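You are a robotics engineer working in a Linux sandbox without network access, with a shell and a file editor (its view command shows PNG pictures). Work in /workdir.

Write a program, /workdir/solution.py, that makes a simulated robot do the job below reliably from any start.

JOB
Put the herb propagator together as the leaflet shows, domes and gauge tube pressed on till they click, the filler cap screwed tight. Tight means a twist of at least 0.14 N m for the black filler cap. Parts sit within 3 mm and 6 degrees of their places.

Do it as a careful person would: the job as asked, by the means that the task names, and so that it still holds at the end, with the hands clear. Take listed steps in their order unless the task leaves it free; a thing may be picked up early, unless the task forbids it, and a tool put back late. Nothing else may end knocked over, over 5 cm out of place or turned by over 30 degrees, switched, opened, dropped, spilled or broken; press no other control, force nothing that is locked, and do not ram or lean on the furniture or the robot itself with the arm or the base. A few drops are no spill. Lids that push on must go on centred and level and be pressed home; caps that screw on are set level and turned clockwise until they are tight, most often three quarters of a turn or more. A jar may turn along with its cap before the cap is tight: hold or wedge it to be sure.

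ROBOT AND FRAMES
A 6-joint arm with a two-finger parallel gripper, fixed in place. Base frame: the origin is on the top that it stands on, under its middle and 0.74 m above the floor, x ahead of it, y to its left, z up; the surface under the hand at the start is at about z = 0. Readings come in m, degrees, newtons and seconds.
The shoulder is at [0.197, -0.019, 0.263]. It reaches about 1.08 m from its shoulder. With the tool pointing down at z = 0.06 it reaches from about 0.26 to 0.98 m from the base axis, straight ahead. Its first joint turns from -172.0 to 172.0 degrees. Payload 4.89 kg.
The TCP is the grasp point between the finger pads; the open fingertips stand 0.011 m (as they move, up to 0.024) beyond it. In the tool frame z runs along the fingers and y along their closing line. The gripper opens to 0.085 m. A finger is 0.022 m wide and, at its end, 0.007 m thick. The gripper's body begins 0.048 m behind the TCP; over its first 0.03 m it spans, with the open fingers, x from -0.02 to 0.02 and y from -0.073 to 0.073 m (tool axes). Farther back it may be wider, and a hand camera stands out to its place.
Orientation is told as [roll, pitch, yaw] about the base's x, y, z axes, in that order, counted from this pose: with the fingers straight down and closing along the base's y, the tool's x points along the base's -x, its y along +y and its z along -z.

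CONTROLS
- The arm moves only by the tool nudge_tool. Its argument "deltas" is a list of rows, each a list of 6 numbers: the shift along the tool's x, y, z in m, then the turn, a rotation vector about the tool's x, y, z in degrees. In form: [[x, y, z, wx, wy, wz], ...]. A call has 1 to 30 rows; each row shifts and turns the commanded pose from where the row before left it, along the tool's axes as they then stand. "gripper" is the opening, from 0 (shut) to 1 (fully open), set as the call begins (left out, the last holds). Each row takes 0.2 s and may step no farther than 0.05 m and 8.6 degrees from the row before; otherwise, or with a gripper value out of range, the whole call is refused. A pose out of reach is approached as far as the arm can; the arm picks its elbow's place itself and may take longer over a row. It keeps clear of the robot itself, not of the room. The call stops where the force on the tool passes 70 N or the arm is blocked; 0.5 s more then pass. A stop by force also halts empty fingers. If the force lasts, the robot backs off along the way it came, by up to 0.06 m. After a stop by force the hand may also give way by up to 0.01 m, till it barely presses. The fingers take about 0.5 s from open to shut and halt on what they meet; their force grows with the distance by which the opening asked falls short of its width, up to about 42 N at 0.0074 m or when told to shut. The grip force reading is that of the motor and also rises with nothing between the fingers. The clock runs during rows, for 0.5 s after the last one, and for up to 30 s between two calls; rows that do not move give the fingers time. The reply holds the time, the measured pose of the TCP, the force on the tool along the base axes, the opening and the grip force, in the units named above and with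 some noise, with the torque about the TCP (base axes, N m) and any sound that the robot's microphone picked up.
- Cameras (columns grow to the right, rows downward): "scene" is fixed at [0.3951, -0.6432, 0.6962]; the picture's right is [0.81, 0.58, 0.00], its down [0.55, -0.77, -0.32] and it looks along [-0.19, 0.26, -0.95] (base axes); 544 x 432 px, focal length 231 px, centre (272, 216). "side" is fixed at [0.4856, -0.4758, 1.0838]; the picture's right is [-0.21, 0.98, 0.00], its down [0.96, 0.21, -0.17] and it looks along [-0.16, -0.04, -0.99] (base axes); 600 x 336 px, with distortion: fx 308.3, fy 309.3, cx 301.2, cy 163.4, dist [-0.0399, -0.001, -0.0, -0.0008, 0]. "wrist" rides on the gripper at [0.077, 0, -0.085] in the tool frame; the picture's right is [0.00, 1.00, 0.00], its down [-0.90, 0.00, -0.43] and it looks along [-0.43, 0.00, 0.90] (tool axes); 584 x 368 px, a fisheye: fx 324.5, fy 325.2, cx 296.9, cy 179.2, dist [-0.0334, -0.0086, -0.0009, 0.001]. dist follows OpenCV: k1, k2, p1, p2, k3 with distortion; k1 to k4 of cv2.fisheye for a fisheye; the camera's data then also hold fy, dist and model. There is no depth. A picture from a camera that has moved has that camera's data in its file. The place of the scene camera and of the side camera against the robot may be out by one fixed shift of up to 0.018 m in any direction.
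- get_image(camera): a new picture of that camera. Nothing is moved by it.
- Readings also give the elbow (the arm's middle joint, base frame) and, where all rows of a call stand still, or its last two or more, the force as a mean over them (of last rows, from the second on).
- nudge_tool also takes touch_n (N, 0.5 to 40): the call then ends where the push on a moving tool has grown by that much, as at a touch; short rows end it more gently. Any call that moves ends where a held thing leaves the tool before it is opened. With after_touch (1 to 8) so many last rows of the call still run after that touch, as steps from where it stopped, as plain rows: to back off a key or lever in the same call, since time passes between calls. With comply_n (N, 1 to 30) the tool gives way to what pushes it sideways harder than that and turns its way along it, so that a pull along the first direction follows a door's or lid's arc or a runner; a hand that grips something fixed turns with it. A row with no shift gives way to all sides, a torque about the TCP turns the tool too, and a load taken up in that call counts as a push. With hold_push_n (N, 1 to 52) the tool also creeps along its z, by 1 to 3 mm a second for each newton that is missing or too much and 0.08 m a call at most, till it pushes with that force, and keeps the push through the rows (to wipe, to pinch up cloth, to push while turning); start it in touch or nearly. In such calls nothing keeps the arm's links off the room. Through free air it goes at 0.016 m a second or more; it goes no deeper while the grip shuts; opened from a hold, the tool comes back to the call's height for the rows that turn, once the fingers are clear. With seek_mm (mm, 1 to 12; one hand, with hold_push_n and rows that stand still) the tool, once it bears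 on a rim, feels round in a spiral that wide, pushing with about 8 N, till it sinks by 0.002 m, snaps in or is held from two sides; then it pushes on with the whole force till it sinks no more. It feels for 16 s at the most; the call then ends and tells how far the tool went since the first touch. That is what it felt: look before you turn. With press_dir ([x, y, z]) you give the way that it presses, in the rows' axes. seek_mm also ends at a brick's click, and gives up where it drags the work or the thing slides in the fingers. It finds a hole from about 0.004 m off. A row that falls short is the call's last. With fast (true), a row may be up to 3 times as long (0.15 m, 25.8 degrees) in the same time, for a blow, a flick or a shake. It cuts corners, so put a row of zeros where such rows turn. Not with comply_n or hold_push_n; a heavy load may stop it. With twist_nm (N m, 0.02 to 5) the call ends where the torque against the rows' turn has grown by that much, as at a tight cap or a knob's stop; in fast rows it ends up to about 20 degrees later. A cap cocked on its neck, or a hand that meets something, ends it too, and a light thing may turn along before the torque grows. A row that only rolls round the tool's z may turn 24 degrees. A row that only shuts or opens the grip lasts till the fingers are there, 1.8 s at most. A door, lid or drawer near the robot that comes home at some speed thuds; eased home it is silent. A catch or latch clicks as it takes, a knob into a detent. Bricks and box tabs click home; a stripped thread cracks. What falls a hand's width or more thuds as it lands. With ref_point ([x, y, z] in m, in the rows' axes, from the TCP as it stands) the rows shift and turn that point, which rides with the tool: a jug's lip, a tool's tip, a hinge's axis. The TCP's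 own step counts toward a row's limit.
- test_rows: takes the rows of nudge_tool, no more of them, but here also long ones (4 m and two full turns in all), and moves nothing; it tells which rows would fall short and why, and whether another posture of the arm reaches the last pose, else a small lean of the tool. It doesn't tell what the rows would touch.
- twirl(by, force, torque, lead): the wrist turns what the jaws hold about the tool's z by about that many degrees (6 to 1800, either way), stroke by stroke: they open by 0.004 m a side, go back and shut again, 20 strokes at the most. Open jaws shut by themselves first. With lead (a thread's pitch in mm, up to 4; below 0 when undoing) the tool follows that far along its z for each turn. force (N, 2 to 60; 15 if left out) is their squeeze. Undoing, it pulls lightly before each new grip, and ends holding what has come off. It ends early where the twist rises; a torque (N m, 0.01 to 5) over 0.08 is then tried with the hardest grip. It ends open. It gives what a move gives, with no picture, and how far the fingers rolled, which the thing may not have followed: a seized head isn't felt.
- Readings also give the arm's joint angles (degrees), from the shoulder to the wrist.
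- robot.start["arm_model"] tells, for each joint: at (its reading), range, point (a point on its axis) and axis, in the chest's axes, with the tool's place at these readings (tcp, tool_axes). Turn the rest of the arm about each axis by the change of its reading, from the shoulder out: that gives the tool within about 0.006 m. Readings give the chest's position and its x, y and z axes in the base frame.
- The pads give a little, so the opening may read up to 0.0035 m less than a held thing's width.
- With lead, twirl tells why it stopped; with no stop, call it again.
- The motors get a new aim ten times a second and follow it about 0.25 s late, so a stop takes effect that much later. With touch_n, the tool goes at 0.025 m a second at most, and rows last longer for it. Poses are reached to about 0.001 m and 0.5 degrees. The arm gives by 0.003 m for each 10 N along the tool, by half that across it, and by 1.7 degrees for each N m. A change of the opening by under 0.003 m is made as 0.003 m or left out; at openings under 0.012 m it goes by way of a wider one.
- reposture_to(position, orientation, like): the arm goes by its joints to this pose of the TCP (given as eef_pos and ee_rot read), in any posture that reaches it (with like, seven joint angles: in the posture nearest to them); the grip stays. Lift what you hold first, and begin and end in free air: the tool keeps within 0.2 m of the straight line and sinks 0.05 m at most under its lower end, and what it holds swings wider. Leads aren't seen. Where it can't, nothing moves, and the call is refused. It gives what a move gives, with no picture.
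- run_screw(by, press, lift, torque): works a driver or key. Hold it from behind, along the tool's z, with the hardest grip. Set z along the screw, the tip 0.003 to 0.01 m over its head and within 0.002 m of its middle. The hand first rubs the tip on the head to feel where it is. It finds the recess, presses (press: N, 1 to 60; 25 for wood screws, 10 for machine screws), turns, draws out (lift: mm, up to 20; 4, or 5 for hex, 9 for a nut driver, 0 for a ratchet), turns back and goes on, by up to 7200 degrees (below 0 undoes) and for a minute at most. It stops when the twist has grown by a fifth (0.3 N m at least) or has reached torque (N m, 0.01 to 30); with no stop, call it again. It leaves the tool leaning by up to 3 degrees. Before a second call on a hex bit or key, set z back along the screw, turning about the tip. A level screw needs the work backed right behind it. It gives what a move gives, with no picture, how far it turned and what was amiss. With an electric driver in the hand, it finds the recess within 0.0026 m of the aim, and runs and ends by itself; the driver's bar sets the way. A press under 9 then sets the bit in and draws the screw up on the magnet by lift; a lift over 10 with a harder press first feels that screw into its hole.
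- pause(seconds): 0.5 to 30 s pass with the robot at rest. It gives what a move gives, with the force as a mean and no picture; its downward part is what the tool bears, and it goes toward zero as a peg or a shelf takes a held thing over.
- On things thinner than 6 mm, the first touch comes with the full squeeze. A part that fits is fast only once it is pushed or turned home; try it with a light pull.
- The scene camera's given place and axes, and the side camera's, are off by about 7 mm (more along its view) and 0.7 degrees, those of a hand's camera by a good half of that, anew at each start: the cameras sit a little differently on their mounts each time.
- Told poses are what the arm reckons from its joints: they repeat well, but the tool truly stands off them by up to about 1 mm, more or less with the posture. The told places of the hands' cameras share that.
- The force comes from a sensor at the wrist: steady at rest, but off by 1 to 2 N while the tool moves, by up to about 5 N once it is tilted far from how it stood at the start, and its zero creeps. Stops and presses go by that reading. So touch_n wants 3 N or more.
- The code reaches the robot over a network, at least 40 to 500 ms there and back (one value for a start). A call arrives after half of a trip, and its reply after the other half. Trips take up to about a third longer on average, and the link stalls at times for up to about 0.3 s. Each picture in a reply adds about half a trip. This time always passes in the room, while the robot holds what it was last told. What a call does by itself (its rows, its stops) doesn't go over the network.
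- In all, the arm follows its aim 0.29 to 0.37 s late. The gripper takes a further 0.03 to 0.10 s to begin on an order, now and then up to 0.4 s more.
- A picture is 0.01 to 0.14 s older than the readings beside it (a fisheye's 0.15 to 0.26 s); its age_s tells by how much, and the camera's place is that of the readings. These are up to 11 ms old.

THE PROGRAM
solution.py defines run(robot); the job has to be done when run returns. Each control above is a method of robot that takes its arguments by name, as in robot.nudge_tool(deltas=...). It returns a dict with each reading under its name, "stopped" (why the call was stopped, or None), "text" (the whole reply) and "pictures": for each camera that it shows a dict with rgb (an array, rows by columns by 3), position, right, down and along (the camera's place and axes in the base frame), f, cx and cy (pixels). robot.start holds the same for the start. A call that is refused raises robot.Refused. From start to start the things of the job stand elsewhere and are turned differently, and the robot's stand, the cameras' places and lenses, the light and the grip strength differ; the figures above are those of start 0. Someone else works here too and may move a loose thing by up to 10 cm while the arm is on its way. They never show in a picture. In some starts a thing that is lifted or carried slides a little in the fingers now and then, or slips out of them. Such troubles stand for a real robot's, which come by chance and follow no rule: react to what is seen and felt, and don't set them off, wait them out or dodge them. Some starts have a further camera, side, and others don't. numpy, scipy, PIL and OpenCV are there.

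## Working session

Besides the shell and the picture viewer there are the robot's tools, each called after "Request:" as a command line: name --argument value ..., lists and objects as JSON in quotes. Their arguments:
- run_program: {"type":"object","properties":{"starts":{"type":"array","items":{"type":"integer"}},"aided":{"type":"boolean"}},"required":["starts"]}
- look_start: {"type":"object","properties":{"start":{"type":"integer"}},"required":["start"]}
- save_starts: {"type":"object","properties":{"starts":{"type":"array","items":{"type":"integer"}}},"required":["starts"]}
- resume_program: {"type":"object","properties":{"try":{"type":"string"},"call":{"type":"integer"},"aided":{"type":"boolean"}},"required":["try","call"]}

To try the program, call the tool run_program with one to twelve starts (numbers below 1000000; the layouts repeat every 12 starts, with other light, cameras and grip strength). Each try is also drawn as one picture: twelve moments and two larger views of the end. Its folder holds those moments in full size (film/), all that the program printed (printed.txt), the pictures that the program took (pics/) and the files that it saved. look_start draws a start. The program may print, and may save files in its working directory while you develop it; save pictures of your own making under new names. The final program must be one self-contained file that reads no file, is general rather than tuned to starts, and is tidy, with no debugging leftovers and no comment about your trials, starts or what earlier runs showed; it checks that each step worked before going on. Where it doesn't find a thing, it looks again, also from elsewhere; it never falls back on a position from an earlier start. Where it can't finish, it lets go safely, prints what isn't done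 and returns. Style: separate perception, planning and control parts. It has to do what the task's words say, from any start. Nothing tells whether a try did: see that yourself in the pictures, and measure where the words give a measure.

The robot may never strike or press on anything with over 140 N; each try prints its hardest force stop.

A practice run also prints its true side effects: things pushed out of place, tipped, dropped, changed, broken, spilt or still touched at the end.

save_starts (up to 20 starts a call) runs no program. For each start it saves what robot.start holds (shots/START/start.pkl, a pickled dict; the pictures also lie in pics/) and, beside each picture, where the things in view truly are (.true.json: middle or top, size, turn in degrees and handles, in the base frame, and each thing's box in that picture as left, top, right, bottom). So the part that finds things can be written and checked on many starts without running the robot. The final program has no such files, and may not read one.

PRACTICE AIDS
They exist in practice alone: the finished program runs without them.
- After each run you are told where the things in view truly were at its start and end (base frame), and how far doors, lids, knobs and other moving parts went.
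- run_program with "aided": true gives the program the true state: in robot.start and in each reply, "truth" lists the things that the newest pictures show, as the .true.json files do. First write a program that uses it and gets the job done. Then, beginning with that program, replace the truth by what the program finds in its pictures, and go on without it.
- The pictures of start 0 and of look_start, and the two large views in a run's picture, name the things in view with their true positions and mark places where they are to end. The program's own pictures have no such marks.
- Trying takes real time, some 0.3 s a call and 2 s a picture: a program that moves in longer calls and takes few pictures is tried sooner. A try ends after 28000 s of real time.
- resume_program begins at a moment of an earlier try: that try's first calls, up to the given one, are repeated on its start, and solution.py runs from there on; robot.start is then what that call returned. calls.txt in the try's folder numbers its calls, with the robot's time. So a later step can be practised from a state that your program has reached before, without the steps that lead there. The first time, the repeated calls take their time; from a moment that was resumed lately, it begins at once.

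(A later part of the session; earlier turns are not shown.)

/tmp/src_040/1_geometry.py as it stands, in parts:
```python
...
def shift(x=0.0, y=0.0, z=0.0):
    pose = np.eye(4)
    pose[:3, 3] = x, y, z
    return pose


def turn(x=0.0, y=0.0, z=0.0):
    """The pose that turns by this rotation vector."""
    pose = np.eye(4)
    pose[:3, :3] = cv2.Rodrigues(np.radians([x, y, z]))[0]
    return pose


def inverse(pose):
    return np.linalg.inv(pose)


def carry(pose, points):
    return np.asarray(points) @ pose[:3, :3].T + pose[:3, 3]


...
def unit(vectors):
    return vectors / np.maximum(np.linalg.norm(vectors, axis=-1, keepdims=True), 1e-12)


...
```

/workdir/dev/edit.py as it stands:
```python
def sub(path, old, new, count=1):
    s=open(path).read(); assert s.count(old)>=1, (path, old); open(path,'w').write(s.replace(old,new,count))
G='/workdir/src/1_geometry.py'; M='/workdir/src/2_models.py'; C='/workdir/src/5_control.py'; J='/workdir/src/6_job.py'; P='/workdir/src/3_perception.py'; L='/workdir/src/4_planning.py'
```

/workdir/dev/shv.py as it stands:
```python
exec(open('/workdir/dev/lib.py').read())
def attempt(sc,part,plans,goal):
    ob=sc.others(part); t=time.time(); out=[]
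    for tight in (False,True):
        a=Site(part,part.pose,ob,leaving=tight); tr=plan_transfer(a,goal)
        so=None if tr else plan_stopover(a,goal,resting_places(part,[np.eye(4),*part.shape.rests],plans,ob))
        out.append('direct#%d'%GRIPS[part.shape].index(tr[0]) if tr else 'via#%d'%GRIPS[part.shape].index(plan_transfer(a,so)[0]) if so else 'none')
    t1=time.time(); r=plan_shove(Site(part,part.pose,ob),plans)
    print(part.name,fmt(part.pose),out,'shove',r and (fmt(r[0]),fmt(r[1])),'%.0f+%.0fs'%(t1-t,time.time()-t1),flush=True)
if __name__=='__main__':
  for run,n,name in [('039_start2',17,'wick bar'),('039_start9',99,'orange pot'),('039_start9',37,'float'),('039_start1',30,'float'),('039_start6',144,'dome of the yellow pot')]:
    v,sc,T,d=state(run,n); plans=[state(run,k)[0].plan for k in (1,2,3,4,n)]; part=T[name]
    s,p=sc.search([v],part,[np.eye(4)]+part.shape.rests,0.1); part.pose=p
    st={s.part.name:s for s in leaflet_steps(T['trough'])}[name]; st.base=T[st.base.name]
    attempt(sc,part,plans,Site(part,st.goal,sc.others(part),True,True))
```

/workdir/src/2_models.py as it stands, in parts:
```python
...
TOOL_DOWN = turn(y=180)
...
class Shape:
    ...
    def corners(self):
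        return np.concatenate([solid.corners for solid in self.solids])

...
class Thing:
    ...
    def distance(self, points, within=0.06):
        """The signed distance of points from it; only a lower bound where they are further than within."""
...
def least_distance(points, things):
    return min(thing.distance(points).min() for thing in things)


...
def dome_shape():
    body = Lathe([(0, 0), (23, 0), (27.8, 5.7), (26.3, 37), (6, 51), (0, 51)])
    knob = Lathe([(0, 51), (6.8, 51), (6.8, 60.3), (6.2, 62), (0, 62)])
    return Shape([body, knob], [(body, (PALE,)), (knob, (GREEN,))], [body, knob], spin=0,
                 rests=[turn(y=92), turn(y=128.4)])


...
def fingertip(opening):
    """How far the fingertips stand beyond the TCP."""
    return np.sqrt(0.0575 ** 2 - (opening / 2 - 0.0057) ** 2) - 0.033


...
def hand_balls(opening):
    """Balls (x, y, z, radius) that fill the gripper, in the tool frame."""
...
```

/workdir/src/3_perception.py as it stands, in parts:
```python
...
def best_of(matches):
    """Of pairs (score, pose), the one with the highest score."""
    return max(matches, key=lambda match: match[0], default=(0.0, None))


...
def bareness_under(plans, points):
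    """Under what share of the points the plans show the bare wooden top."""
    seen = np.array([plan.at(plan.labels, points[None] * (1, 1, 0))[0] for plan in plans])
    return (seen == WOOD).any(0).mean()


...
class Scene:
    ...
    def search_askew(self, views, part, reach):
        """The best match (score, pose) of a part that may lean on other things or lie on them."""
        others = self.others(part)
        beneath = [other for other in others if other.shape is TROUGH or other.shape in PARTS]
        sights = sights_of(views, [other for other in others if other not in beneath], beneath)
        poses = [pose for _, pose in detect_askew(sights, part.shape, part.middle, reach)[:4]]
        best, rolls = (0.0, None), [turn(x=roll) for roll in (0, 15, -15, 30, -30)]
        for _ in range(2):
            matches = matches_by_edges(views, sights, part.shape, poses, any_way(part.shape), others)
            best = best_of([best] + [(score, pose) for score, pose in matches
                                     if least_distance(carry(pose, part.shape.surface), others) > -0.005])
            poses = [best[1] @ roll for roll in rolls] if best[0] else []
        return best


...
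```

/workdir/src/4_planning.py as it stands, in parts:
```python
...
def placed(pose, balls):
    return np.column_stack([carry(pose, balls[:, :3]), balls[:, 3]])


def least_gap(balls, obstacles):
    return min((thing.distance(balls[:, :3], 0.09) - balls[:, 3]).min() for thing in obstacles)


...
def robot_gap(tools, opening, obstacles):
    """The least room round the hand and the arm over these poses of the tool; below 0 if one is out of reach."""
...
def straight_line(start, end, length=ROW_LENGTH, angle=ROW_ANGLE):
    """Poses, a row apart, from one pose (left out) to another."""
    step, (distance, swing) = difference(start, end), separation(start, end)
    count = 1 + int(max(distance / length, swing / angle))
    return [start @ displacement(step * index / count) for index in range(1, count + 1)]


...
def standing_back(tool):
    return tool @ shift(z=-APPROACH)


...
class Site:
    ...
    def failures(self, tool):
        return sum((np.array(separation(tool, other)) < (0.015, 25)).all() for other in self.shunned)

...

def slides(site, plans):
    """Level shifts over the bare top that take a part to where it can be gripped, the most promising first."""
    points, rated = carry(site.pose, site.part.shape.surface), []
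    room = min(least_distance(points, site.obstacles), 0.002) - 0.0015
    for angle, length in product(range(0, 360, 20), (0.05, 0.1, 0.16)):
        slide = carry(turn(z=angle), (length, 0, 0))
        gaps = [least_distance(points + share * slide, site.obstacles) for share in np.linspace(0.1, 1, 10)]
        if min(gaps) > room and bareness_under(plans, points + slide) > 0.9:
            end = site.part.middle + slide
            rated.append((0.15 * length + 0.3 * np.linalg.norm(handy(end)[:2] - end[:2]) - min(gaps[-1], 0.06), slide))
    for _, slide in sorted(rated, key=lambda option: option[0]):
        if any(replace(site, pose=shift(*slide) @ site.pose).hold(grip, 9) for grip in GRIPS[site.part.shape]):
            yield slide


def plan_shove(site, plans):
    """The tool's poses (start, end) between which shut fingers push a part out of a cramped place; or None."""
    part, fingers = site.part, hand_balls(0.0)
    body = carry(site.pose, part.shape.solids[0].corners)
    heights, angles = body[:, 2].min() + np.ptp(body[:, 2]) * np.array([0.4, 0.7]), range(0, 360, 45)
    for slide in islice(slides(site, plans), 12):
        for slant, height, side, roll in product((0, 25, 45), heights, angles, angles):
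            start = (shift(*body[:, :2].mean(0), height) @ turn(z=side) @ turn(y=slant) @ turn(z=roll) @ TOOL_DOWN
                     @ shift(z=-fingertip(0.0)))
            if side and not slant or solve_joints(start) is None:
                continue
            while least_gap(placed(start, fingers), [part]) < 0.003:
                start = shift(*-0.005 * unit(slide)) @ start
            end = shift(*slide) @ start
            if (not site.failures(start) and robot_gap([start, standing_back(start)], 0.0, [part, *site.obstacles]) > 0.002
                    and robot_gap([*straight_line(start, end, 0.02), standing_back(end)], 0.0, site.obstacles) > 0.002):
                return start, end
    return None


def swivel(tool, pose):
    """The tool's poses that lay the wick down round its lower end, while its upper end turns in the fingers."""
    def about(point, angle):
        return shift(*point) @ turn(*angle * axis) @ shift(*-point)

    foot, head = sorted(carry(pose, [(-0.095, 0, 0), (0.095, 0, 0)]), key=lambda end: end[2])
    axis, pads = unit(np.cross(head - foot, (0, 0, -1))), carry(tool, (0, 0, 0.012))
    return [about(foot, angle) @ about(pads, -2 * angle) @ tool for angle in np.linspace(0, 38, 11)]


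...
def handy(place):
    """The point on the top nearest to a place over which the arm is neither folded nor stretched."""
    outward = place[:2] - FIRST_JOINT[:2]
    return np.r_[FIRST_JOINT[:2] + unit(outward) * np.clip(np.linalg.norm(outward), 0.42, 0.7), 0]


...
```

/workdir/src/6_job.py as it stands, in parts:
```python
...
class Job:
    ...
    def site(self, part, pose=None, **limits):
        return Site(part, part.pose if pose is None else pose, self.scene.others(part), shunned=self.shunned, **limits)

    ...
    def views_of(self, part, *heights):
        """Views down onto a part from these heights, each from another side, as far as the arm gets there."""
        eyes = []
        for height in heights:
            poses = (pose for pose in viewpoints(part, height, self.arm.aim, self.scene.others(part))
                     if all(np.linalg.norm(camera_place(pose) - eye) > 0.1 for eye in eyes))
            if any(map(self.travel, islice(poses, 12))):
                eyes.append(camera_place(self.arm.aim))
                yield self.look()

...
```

```bash
cd /workdir; PYTHONPATH=dev python3 - <<'E'
from edit import *
sub(M,"rests=[turn(y=92), turn(y=128.4)]","rests=[turn(y=92), turn(y=113)]")
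sub(P,'''        best, rolls = (0.0, None), [turn(x=roll) for roll in (0, 15, -15, 30, -30)]
''','''        best, pivot = (0.0, None), shift(*part.shape.paint[-1][0].corners.mean(0))
        tips = [(angle, 0) for angle in (0, 15, -15, 30, -30)] if part.shape.spin else product((0, 25, -25), repeat=2)
        tips = [pivot @ turn(*tip) @ inverse(pivot) for tip in tips]
''')
sub(P,"poses = [best[1] @ roll for roll in rolls] if best[0] else []","poses = [best[1] @ tip for tip in tips] if best[0] else []")
sub(J,"- eye) > 0.1 for eye in eyes","- eye) > 0.53 * height for eye in eyes")
s=open(L).read(); a=s.index('def slides('); b=s.index('def swivel(')
s=s[:a]+'''def slides(site, plans):
    """Level shifts over the bare top that take a part into the open, the most promising first."""
    points, rated = carry(site.pose, site.part.shape.surface), []
    room = min(least_distance(points, site.obstacles), 0.002) - 0.0015
    for angle in range(0, 360, 15):
        options = []
        for slide in carry(turn(z=angle), [(length, 0, 0) for length in (0.05, 0.1, 0.16)]):
            gaps = [least_distance(points + share * slide, site.obstacles) for share in np.linspace(0.1, 1, 10)]
            if min(gaps) > room and bareness_under(plans, points + slide) > 0.9:
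                end = (site.part.middle + slide) * (1, 1, 0)
                merit = min(gaps[-1], 0.06) - 0.15 * np.linalg.norm(slide) - 0.3 * np.linalg.norm(handy(end) - end)
                options.append((merit, slide))
        rated += [best_of(options)] if options else []
    return [slide for _, slide in sorted(rated, key=lambda option: -option[0])]


def plan_shove(site, plans):
    """The tool's poses (start, end) between which shut fingers push a part out of a cramped place; or None."""
    part, angles = site.part, range(0, 360, 45)
    body = carry(site.pose, part.shape.solids[0].corners)
    turns = [turn(z=side) @ turn(y=slant) @ turn(z=roll) @ TOOL_DOWN @ shift(z=-fingertip(0.0))
             for slant, side, roll in product((0, 25, 45), angles, angles) if slant or not side]
    for slide, share in product(slides(site, plans), (0.4, 0.7)):
        tip = np.array([[*body[:, :2].mean(0), body[:, 2].min() + share * np.ptp(body[:, 2])]])
        while part.distance(tip)[0] < 0.01:
            tip -= 0.002 * unit(slide)
        for start in shift(*tip[0]) @ turns if least_distance(tip + (0, 0, 0.01), site.obstacles) > 0.009 else ():
            while least_gap(placed(start, hand_balls(0.0)), [part]) < 0.003:
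                start = shift(*-0.005 * unit(slide)) @ start
            end = shift(*slide) @ start
            paths = ([start], [standing_back(start)], [*straight_line(start, end, 0.02), standing_back(end)])
            if all(robot_gap(path, 0.0, site.obstacles) > 0.002 for path in paths) and not site.failures(start):
                if robot_gap([start @ shift(z=-back) for back in (0.01, 0.03, 0.05)], 0.0, [part]) > 0.001:
                    return start, end
    return None


'''+s[b:]
open(L,'w').write(s)
s=open('dev/shv.py').read().replace("('039_start6',144,'dome of the yellow pot')","('043_start7',161,'blue pot')"); open('dev/shv.py','w').write(s)
E
python3 dev/ask.py 0 4 6 7 8 9; python3 dev/shv.py
```

```text
0 039_start0 dome of the yellow pot flat 0.00 [ -1.9  -4.4 -77. ] askew 0.48 [ 0.4 -0.7  0.2] lean 29/29 1+11s
4 039_start5 float flat 0.00 [11.3 40.1 -9. ] askew 0.71 [-0.2 -0.2  1.9] lean 13/14 1+6s
6 039_start7 wick bar flat 0.28 [ 10.9   5.2 -54.8] askew 0.81 [ 0.9  1.5 -0.9] lean 1/4 1+12s
7 039_start9 blue pot flat 0.00 [ -0.6  64.2 -50. ] askew 0.72 [ 1.3  0.2 -1.3] lean 100/100 1+15s
8 043_start0 wick bar flat 0.00 [  0.3   1.9 -38.8] askew 0.59 [ 0.3  0.2 -1.5] lean 19/25 1+12s
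9 043_start5 float flat 0.00 [ 22.5  32.5 -10. ] askew 0.71 [-0.2  0.3 -0.2] lean 23/23 1+6s
wick bar (79.5 496.3 17.0 | h-94.4 lean90.0) ['none', 'none'] shove ('(66.3 615.0 35.5 | h-45.0 lean25.0)', '(66.3 565.0 35.5 | h-45.0 lean25.0)') 2+1s
orange pot (405.5 -557.8 17.1 | h-104.9 lean75.4) ['none', 'none'] shove ('(368.5 -632.1 44.5 | h180.0 lean0.0)', '(418.5 -545.5 44.5 | h180.0 lean0.0)') 7+1s
float (195.3 -357.0 17.7 | h-9.0 lean77.0) ['none', 'none'] shove ('(188.2 -386.9 37.1 | h180.0 lean0.0)', '(188.2 -336.9 37.1 | h180.0 lean0.0)') 2+0s
float (224.1 -158.5 17.7 | h107.8 lean77.0) ['none', 'none'] shove ('(205.4 -147.4 34.8 | h180.0 lean25.0)', '(248.7 -172.4 34.8 | h180.0 lean25.0)') 3+1s
blue pot (331.8 -520.9 17.1 | h75.9 lean75.4) ['none', 'none'] shove ('(330.8 -442.1 42.3 | h-90.0 lean25.0)', '(356.6 -538.7 42.3 | h-90.0 lean25.0)') 8+1s
```

```bash
cd /workdir && ls src dev && wc -l src/*.py && cat dev/build.sh
```

```text
dev:
V7.pkl
V7b.pkl
a.png
ask.py
b.png
b1.py
base.py
bench.py
build.sh
c.png
cam.py
cases.txt
cls.py
col.py
crop.py
ctx.sh
d1.py
d2.py
d3.py
debug.py
dig.sh
drop.py
edit.py
exp.py
f1.py
f2.py
f3.py
fails.sh
fake.py
feas.py
fit.py
hist.py
last_debug.py
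lay0.pkl
lay1.pkl
lay10.pkl
lay11.pkl
lay2.pkl
lay3.pkl
lay4.pkl
lay5.pkl
lay6.pkl
lay7.pkl
lay8.pkl
lay9.pkl
leaf.py
lib.py
m_scene.png
m_side.png
m_wrist.png
mech.py
mk.py
mkresume.py
mont.py
mt.py
open.py
ov.py
own.py
pk.py
plan_view.py
pole.py
probe.py
r.py
raw.py
sec.sh
shapefit.py
shv.py
shv2.py
src_040
stat1.py
stat2.py
state.py
surv.py
surv2.py
t.py
t2.py
t3.py
t4.py
t5.py
t6.py
tab.py
tri.py
var1.py
w1.py
why.py

src:
1_geometry.py
2_models.py
3_perception.py
4_planning.py
5_control.py
6_job.py
   174 src/1_geometry.py
   204 src/2_models.py
   614 src/3_perception.py
   494 src/4_planning.py
    98 src/5_control.py
   516 src/6_job.py
  2100 total
#!/bin/bash
cd /workdir; cat src/[1-6]_*.py > solution.py
for x in "$@"; do cat dev/$x.py >> solution.py; done
python3 -m py_compile solution.py && rm -rf __pycache__
```

```bash
cd /workdir && cat src/1_*.py src/2_*.py
```

```text
"""Assembles the herb propagator in the order of its leaflet.

The wick bar and the float go into the trough, the deck goes over them, then follow the gauge tube, the
filler cap, the three pots and their domes. Every part is found with the hand camera, measured again in
the fingers, set in by touch and checked in a picture before the next one is fetched.

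Lengths are in metres and angles in degrees; a pose is a 4 x 4 matrix in the base frame.
"""
from contextlib import suppress
from dataclasses import dataclass, field, replace
from functools import cached_property, lru_cache
from itertools import chain, islice, product

import cv2
import numpy as np
from scipy.spatial.transform import Rotation

MM = 0.001


class Trouble(Exception):
    """A step did not go as planned."""


# ======================================================================================================
# Geometry
# ======================================================================================================

def shift(x=0.0, y=0.0, z=0.0):
    pose = np.eye(4)
    pose[:3, 3] = x, y, z
    return pose


def turn(x=0.0, y=0.0, z=0.0):
    """The pose that turns by this rotation vector."""
    pose = np.eye(4)
    pose[:3, :3] = cv2.Rodrigues(np.radians([x, y, z]))[0]
    return pose


def inverse(pose):
    return np.linalg.inv(pose)


def carry(pose, points):
    return np.asarray(points) @ pose[:3, :3].T + pose[:3, 3]


def difference(start, end):
    """The shift and the rotation vector from one pose to another, in the axes of the first."""
    step = inverse(start) @ end
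    return np.r_[step[:3, 3], Rotation.from_matrix(step[:3, :3]).as_rotvec(degrees=True)]


def displacement(step):
    return shift(*step[:3]) @ turn(*step[3:])


def separation(start, end):
    """The distance and the angle between two poses."""
    step = difference(start, end)
    return np.linalg.norm(step[:3]), np.linalg.norm(step[3:])


def heading(vector):
    return np.degrees(np.arctan2(vector[1], vector[0]))


def lean(pose):
    """The angle between a pose's z axis and the vertical."""
    return np.degrees(np.arccos(np.clip(pose[2, 2], -1, 1)))


def unit(vectors):
    return vectors / np.maximum(np.linalg.norm(vectors, axis=-1, keepdims=True), 1e-12)


def segment(start, end, spacing):
    """Evenly spread points along a line, and its direction at each."""
    start, end = np.asarray(start, float), np.asarray(end, float)
    count = max(1, int(np.linalg.norm(end - start) / spacing))
    share = (np.arange(count)[:, None] + 0.5) / count
    return start + share * (end - start), np.tile(unit(end - start), (count, 1))


class Block:
    """A box between two corners, given in millimetres."""

    def __init__(self, low, high, frame=np.eye(4)):
        self.half = (np.array(high) - low) * MM / 2
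        self.frame = frame @ shift(*(np.array(high) + low) * MM / 2)
        self.corners = carry(self.frame, np.array(list(product((-1, 1), repeat=3))) * self.half)
        ticks = [np.linspace(-h, h, 2 + int(h / 0.012)) for h in self.half]
        self.surface = carry(self.frame, np.array(list(product(*ticks))))

    def distance(self, points):
        excess = np.abs((points - self.frame[:3, 3]) @ self.frame[:3, :3]) - self.half
        return np.linalg.norm(np.maximum(excess, 0), axis=-1) + np.minimum(excess.max(-1), 0)

    def outline(self, eye):
        """The edges of the top face, and those against the background unless the top faces the eye."""
        widest = np.clip(self.distance(eye) / 30, 0.0035, 0.007)
        eye = carry(inverse(self.frame), eye)
        for along, first, second in ((0, 1, 2), (1, 0, 2), (2, 0, 1)):
            for one, two in product((-1, 1), repeat=2):
                seen = one * eye[first] > self.half[first], two * eye[second] > self.half[second]
                if eye[2] > self.half[2]:
                    wanted = second == 2 and two == 1
                else:
                    wanted = seen[0] != seen[1]
                if wanted:
                    middle, reach = np.zeros(3), np.zeros(3)
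                    middle[[first, second]] = one * self.half[first], two * self.half[second]
                    reach[along] = 0.85 * self.half[along]
                    spacing = min(widest, reach[along] / 5)
                    yield segment(*carry(self.frame, [middle - reach, middle + reach]), spacing)


class Lathe:
    """A solid turned about a vertical axis at x, from a counter-clockwise section (r, z) in millimetres."""

    def __init__(self, section, x=0.0, creased=False):
        self.section, self.creased = np.array(section) * MM, creased
        self.centre = np.array([x * MM, 0, 0])
        self.sides = np.roll(self.section, -1, 0) - self.section
        self.normals = unit(self.sides[:, ::-1] * (1, -1))
        self.corners = np.concatenate([self.circle(r, z, 16)[0] for r, z in self.section if r])
        self.surface = np.concatenate([self.circle(r, z, 8)[0] for r, z in self.section if r])

    def circle(self, radius, height, count):
        angles = np.arange(count) * 2 * np.pi / count
        outward = np.stack([np.cos(angles), np.sin(angles), np.zeros(count)], 1)
        return self.centre + outward * radius + (0, 0, height), outward

    def distance(self, points):
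        flat = np.stack([np.hypot(points[..., 0] - self.centre[0], points[..., 1]), points[..., 2]], -1)
        offset = flat[..., None, :] - self.section
        share = np.clip((offset * self.sides).sum(-1) / (self.sides ** 2).sum(-1), 0, 1)
        gaps = np.linalg.norm(offset - share[..., None] * self.sides, axis=-1)
        on_axis = (self.section[:, 0] == 0) & (self.sides[:, 0] == 0)
        spans = (offset[..., 1] >= 0) != (offset[..., 1] >= self.sides[:, 1])
        crossed = spans & ((offset * self.normals).sum(-1) * self.normals[:, 0] < 0)
        return gaps[..., ~on_axis].min(-1) * np.where(crossed.sum(-1) % 2, -1, 1)

    def outline(self, eye):
        """The arcs and lines along which the surface turns away from the eye, and its creases if they show."""
        spacing = np.clip(np.linalg.norm(eye - self.centre) / 60, 0.0018, 0.0036)
        for index, (radius, height) in enumerate(self.section):
            if radius:
                points, outward = self.circle(radius, height, int(np.clip(2 * np.pi * radius / spacing, 16, 60)))
                sight = unit(eye - points)
                flat = np.stack([(sight * outward).sum(1), sight[:, 2]], 1)
                before, after = flat @ self.normals[index - 1], flat @ self.normals[index]
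                wanted = (before * after < 0) & (np.minimum(abs(before), abs(after)) > 0.03)
                wanted |= self.creased & (np.minimum(before, after) > 0.1)
                yield points[wanted], np.cross((0, 0, 1), outward[wanted])
            (across, up), (out, rise) = self.normals[index], self.sides[index]
            sight = eye - self.centre
            if radius and across > 0.1 and abs(rise) > 4 * MM:
                cosine = (radius - up / across * (sight[2] - height)) / np.hypot(*sight[:2])
                for sign in (-1, 1) if abs(cosine) < 0.92 else ():
                    angle = np.arctan2(sight[1], sight[0]) + sign * np.arccos(cosine)
                    way = np.array([np.cos(angle), np.sin(angle), 0])
                    foot = self.centre + radius * way + (0, 0, height)
                    yield segment(foot, foot + out * way + (0, 0, rise), spacing)


def disc(radius, low, high, x=0.0):
    return Lathe([(0, low), (radius, low), (radius, high), (0, high)], x)


def ring(inner, outer, low, high, x=0.0, creased=False):
    return Lathe([(inner, low), (outer, low), (outer, high), (inner, high)], x, creased)


# ======================================================================================================
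# Models of the kit and of the robot
# ======================================================================================================

WOOD, PALE, DARK, GREEN, BLUE, YELLOW, ORANGE, RED, HIDDEN = range(9)
TOOL_DOWN = turn(y=180)


@dataclass(eq=False)
class Shape:
    """What is known of one kind of thing, in its own frame: z up, the origin under its middle."""
    solids: list                                    # what the hand can meet and the eye cannot see through
    paint: list = ()                                # (convex solid, its colours), the key colour first
    edges: list = ()                                # solids whose outline shows sharply
    bands: list = ()                                # (radius, height) of dark lines round the axis
    spin: int = 1                                   # in how many ways it looks alike about z; 0 if round
    rests: list = field(default_factory=list)       # other turns in which it can lie still
    fallen: "Shape" = None                          # its paint and edges then, if others show

    @cached_property
    def corners(self):
        return np.concatenate([solid.corners for solid in self.solids])

    @cached_property
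    def middle(self):
        return (self.corners.min(0) + self.corners.max(0)) / 2

    @cached_property
    def radius(self):
        return np.linalg.norm(self.corners - self.middle, axis=1).max()

    @cached_property
    def surface(self):
        return np.concatenate([solid.surface for solid in self.solids])

    @cached_property
    def likenesses(self):
        """The turns about z that leave it unchanged."""
        count = self.spin or 24
        return [turn(z=360 * index / count) for index in range(count)]

    def seen_at(self, pose):
        return self.fallen if self.fallen and lean(pose) > 45 else self

    def resting(self, attitude, x, y, floor=0.0):
        """Its pose when it lies in this attitude with its middle over (x, y)."""
        middle = carry(attitude, self.middle)
        return shift(x - middle[0], y - middle[1], floor - carry(attitude, self.corners)[:, 2].min()) @ attitude


@dataclass(eq=False)
class Thing:
    name: str
    shape: Shape
    pose: np.ndarray = None

    @property
    def middle(self):
        return carry(self.pose, self.shape.middle)

    def distance(self, points, within=0.06):
        """The signed distance of points from it; only a lower bound where they are further than within."""
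        gaps = np.linalg.norm(points - self.middle, axis=-1) - self.shape.radius
        near = gaps < within
        if near.any():
            local = carry(inverse(self.pose), points[near])
            gaps[near] = np.min([solid.distance(local) for solid in self.shape.solids], 0)
        return gaps


def least_distance(points, things):
    return min(thing.distance(points).min() for thing in things)


RING_PLACES = {ORANGE: -100.5, YELLOW: -28.5, BLUE: 43.5}
COLLAR_PLACE, NECK_PLACE = 106.5, -140.0


def trough_shape():
    body, neck = Block((-175, -52.5, 0), (175, 52.5, 56.6)), ring(10.8, 14, 56.6, 70.2, NECK_PLACE)
    walls = [Block((-175, -52.5, 0), (175, 52.5, 5)), Block((-175, -52.5, 0), (-110, 52.5, 56.6)),
             Block((166, -52.5, 0), (175, 52.5, 56.6)), Block((159, -52.5, 0), (175, 52.5, 46)),
             Block((-175, 44.5, 0), (175, 52.5, 56.6)), Block((-175, 36.5, 0), (175, 52.5, 46)),
             Block((-175, -52.5, 0), (175, -44.5, 56.6)), Block((-175, -52.5, 0), (175, -36.5, 46))]
    return Shape(walls + [neck], [(body, (GREEN,)), (neck, ())], [body, neck])


def deck_shape():
    plate, collar = Block((-137, -42.5, 0), (137, 42.5, 5.6)), ring(6, 8.8, 5.6, 16, COLLAR_PLACE)
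    rings = {colour: ring(24.1, 27.6, 5.6, 19, x) for colour, x in RING_PLACES.items()}
    paint = [(plate, (PALE,))] + [(solid, (colour,)) for colour, solid in rings.items()]
    paint += [(disc(23, 19, 19.1, x), ()) for x in RING_PLACES.values()]
    return Shape([plate, collar, *rings.values()], paint, [plate, *rings.values()])


def wick_shape():
    bar, felt = Block((-95, -17, 0), (95, 17, 12)), Block((-94, -16.1, 12), (94, 16.1, 18.4))
    top, underside = Block((-94, -16.1, 18), (94, 16.1, 18.4)), Block((-95, -17, -0.4), (95, 17, 0), turn(x=180))
    paint = [(top, (PALE,)), (felt, (PALE, DARK)), (bar, (DARK,))]
    return Shape([bar, felt], paint, [felt], spin=2, rests=[turn(x=90), turn(x=180)],
                 fallen=Shape([bar, felt], paint[::-1], [felt, underside]))


def float_shape():
    body, stem = disc(14.8, 0, 14.8), disc(2.9, 14.8, 66)
    return Shape([body, stem], [(body, (RED,)), (stem, (RED, ORANGE))], [body, stem], spin=0,
                 rests=[turn(y=90), turn(y=103)])


def tube_shape():
    body = Lathe([(0, 0), (12.3, 0), (12.3, 46), (9.2, 50), (0, 50)])
    return Shape([body], [(body, (PALE, DARK))], [body], [(12.4, 22.5), (12.4, 42.5)], spin=0, rests=[turn(y=90)])


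def cap_shape():
    body = disc(17.8, 0, 16)
    return Shape([body], [(body, (DARK,))], [body], spin=0, rests=[turn(y=90)])


def pot_shape(colour):
    cone = Lathe([(0, 0), (17.7, 0), (24.3, 40.4), (0, 40.4)])
    band, soil = ring(25.4, 28, 40.4, 52.4, creased=True), disc(25.4, 40.4, 45)
    paint = [(cone, (colour,)), (band, (colour,)), (disc(23, 52.4, 52.5), (DARK, PALE, GREEN))]
    herbs = Lathe([(0, 45), (13, 45), (13, 62), (7, 66), (0, 66)])
    return Shape([cone, band, soil, herbs], paint, [cone, band], spin=0, rests=[turn(y=75.4), turn(y=146)])


def dome_shape():
    body = Lathe([(0, 0), (23, 0), (27.8, 5.7), (26.3, 37), (6, 51), (0, 51)])
    knob = Lathe([(0, 51), (6.8, 51), (6.8, 60.3), (6.2, 62), (0, 62)])
    return Shape([body, knob], [(body, (PALE,)), (knob, (GREEN,))], [body, knob], spin=0,
                 rests=[turn(y=92), turn(y=113)])


def leaflet_shape():
    """The easel, with its origin under the middle of the sheet's foot and x toward the reader."""
    sheet = Block((-305, -210, -3), (0, 210, 0), turn(y=60))
    back = [Block((-195, -210, 0), (-75, 210, 130)), Block((-195, -210, 0), (-130, 210, 230))]
    return Shape([sheet] + back, [(sheet, ())], [sheet])


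def leaflet_marks():
    """Points on and round the sheet's lower end, with the materials that show there."""
    def on_sheet(places):
        return carry(turn(y=60), [(-up * MM, along * MM, 0) for up, along in places])

    width = range(-200, 201, 20)
    return [(on_sheet(product((10,), width)), (PALE,)),
            (on_sheet(product((30, 60, 90, 120), width)), (PALE, GREEN, DARK)),
            (on_sheet([(65, -160), (55, -130), (35, -75), (25, -45), *product((30, 47, 64), (14, 36))]), (GREEN,)),
            (np.array([(0.01, along * MM, 0) for along in width]), (WOOD,)),
            (on_sheet(product((5, 15, 25, 35), (-222, 222))), (WOOD,))]


def stand_shape():
    plate, pedestal = Block((-128, -218, 68), (153, 133, 102)), disc(115, 0, 70)
    column = Lathe([(0, 100), (80, 100), (65, 160), (65, 340), (0, 340)], 60)
    return Shape([plate, pedestal, column])


TROUGH, DECK, WICK, FLOAT = trough_shape(), deck_shape(), wick_shape(), float_shape()
TUBE, CAP, DOME, LEAFLET = tube_shape(), cap_shape(), dome_shape(), leaflet_shape()
CAP_OVER = shift(z=0.016) @ turn(y=180)                             # turns the cap over in its place
POTS = {colour: pot_shape(colour) for colour in RING_PLACES}
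PARTS = (WICK, FLOAT, DECK, TUBE, CAP, DOME, *POTS.values())
WALL = Shape([Block((-260, -1000, 0), (-210, 1000, 1000))])         # in the easel's frame, which backs onto it
STAND = [Thing("stand", stand_shape(), np.eye(4)), Thing("pole", Shape([disc(26, 100, 1000)]), shift(-0.08, -0.167))]

FULL_OPENING = 0.085
CAMERA_IN_TOOL = shift(0.077, 0, -0.085) @ turn(y=-25.5) @ turn(z=90)


def camera_place(tool):
    return carry(tool, CAMERA_IN_TOOL[:3, 3])


def fingertip(opening):
    """How far the fingertips stand beyond the TCP."""
    return np.sqrt(0.0575 ** 2 - (opening / 2 - 0.0057) ** 2) - 0.033


@lru_cache(maxsize=None)
def hand_balls(opening):
    """Balls (x, y, z, radius) that fill the gripper, in the tool frame."""
    half, tip = opening / 2, fingertip(opening)
    swing = np.arcsin(0.037 / 0.0575) - np.arcsin((half - 0.0057) / 0.0575) - np.radians(11)
    knuckle, heel = (half + 0.0075, tip - 0.0445), (half + 0.0255, tip - 0.051)
    driver = (0.0306 + 0.032 * np.cos(swing), -0.0835 + 0.032 * np.sin(swing))
    links = [((half + 0.004, tip - 0.004), (half + 0.004, tip - 0.034), 0.007, 0.004),
             ((half + 0.001, tip - 0.001), (half + 0.007, tip - 0.001), 0.010, 0.001),
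             ((half + 0.008, tip - 0.014), (half + 0.010, tip - 0.036), 0.006, 0.005),
             (knuckle, heel, 0.007, 0.007), (heel, driver, 0.007, 0.008), (knuckle, (0.0132, -0.0775), 0.013, 0.007)]
    balls = []
    for start, end, breadth, radius in links:
        for y, z in np.linspace(start, end, 2 + int(np.hypot(*np.subtract(end, start)) / 0.009)):
            balls += [(x, side * y, z, radius) for x in (-breadth, 0, breadth) for side in (-1, 1)]
    return np.array(balls)


WRIST_BALLS = np.array([(0, 0, -0.103, 0.042), (0, 0, -0.14, 0.045), (0, 0, -0.185, 0.048),
                        (0.085, 0, -0.092, 0.024), (0.055, 0, -0.105, 0.015)]
                       + [(-0.04, y, z, 0.02) for y in (-0.01, 0.01) for z in (-0.072, -0.105)])
```

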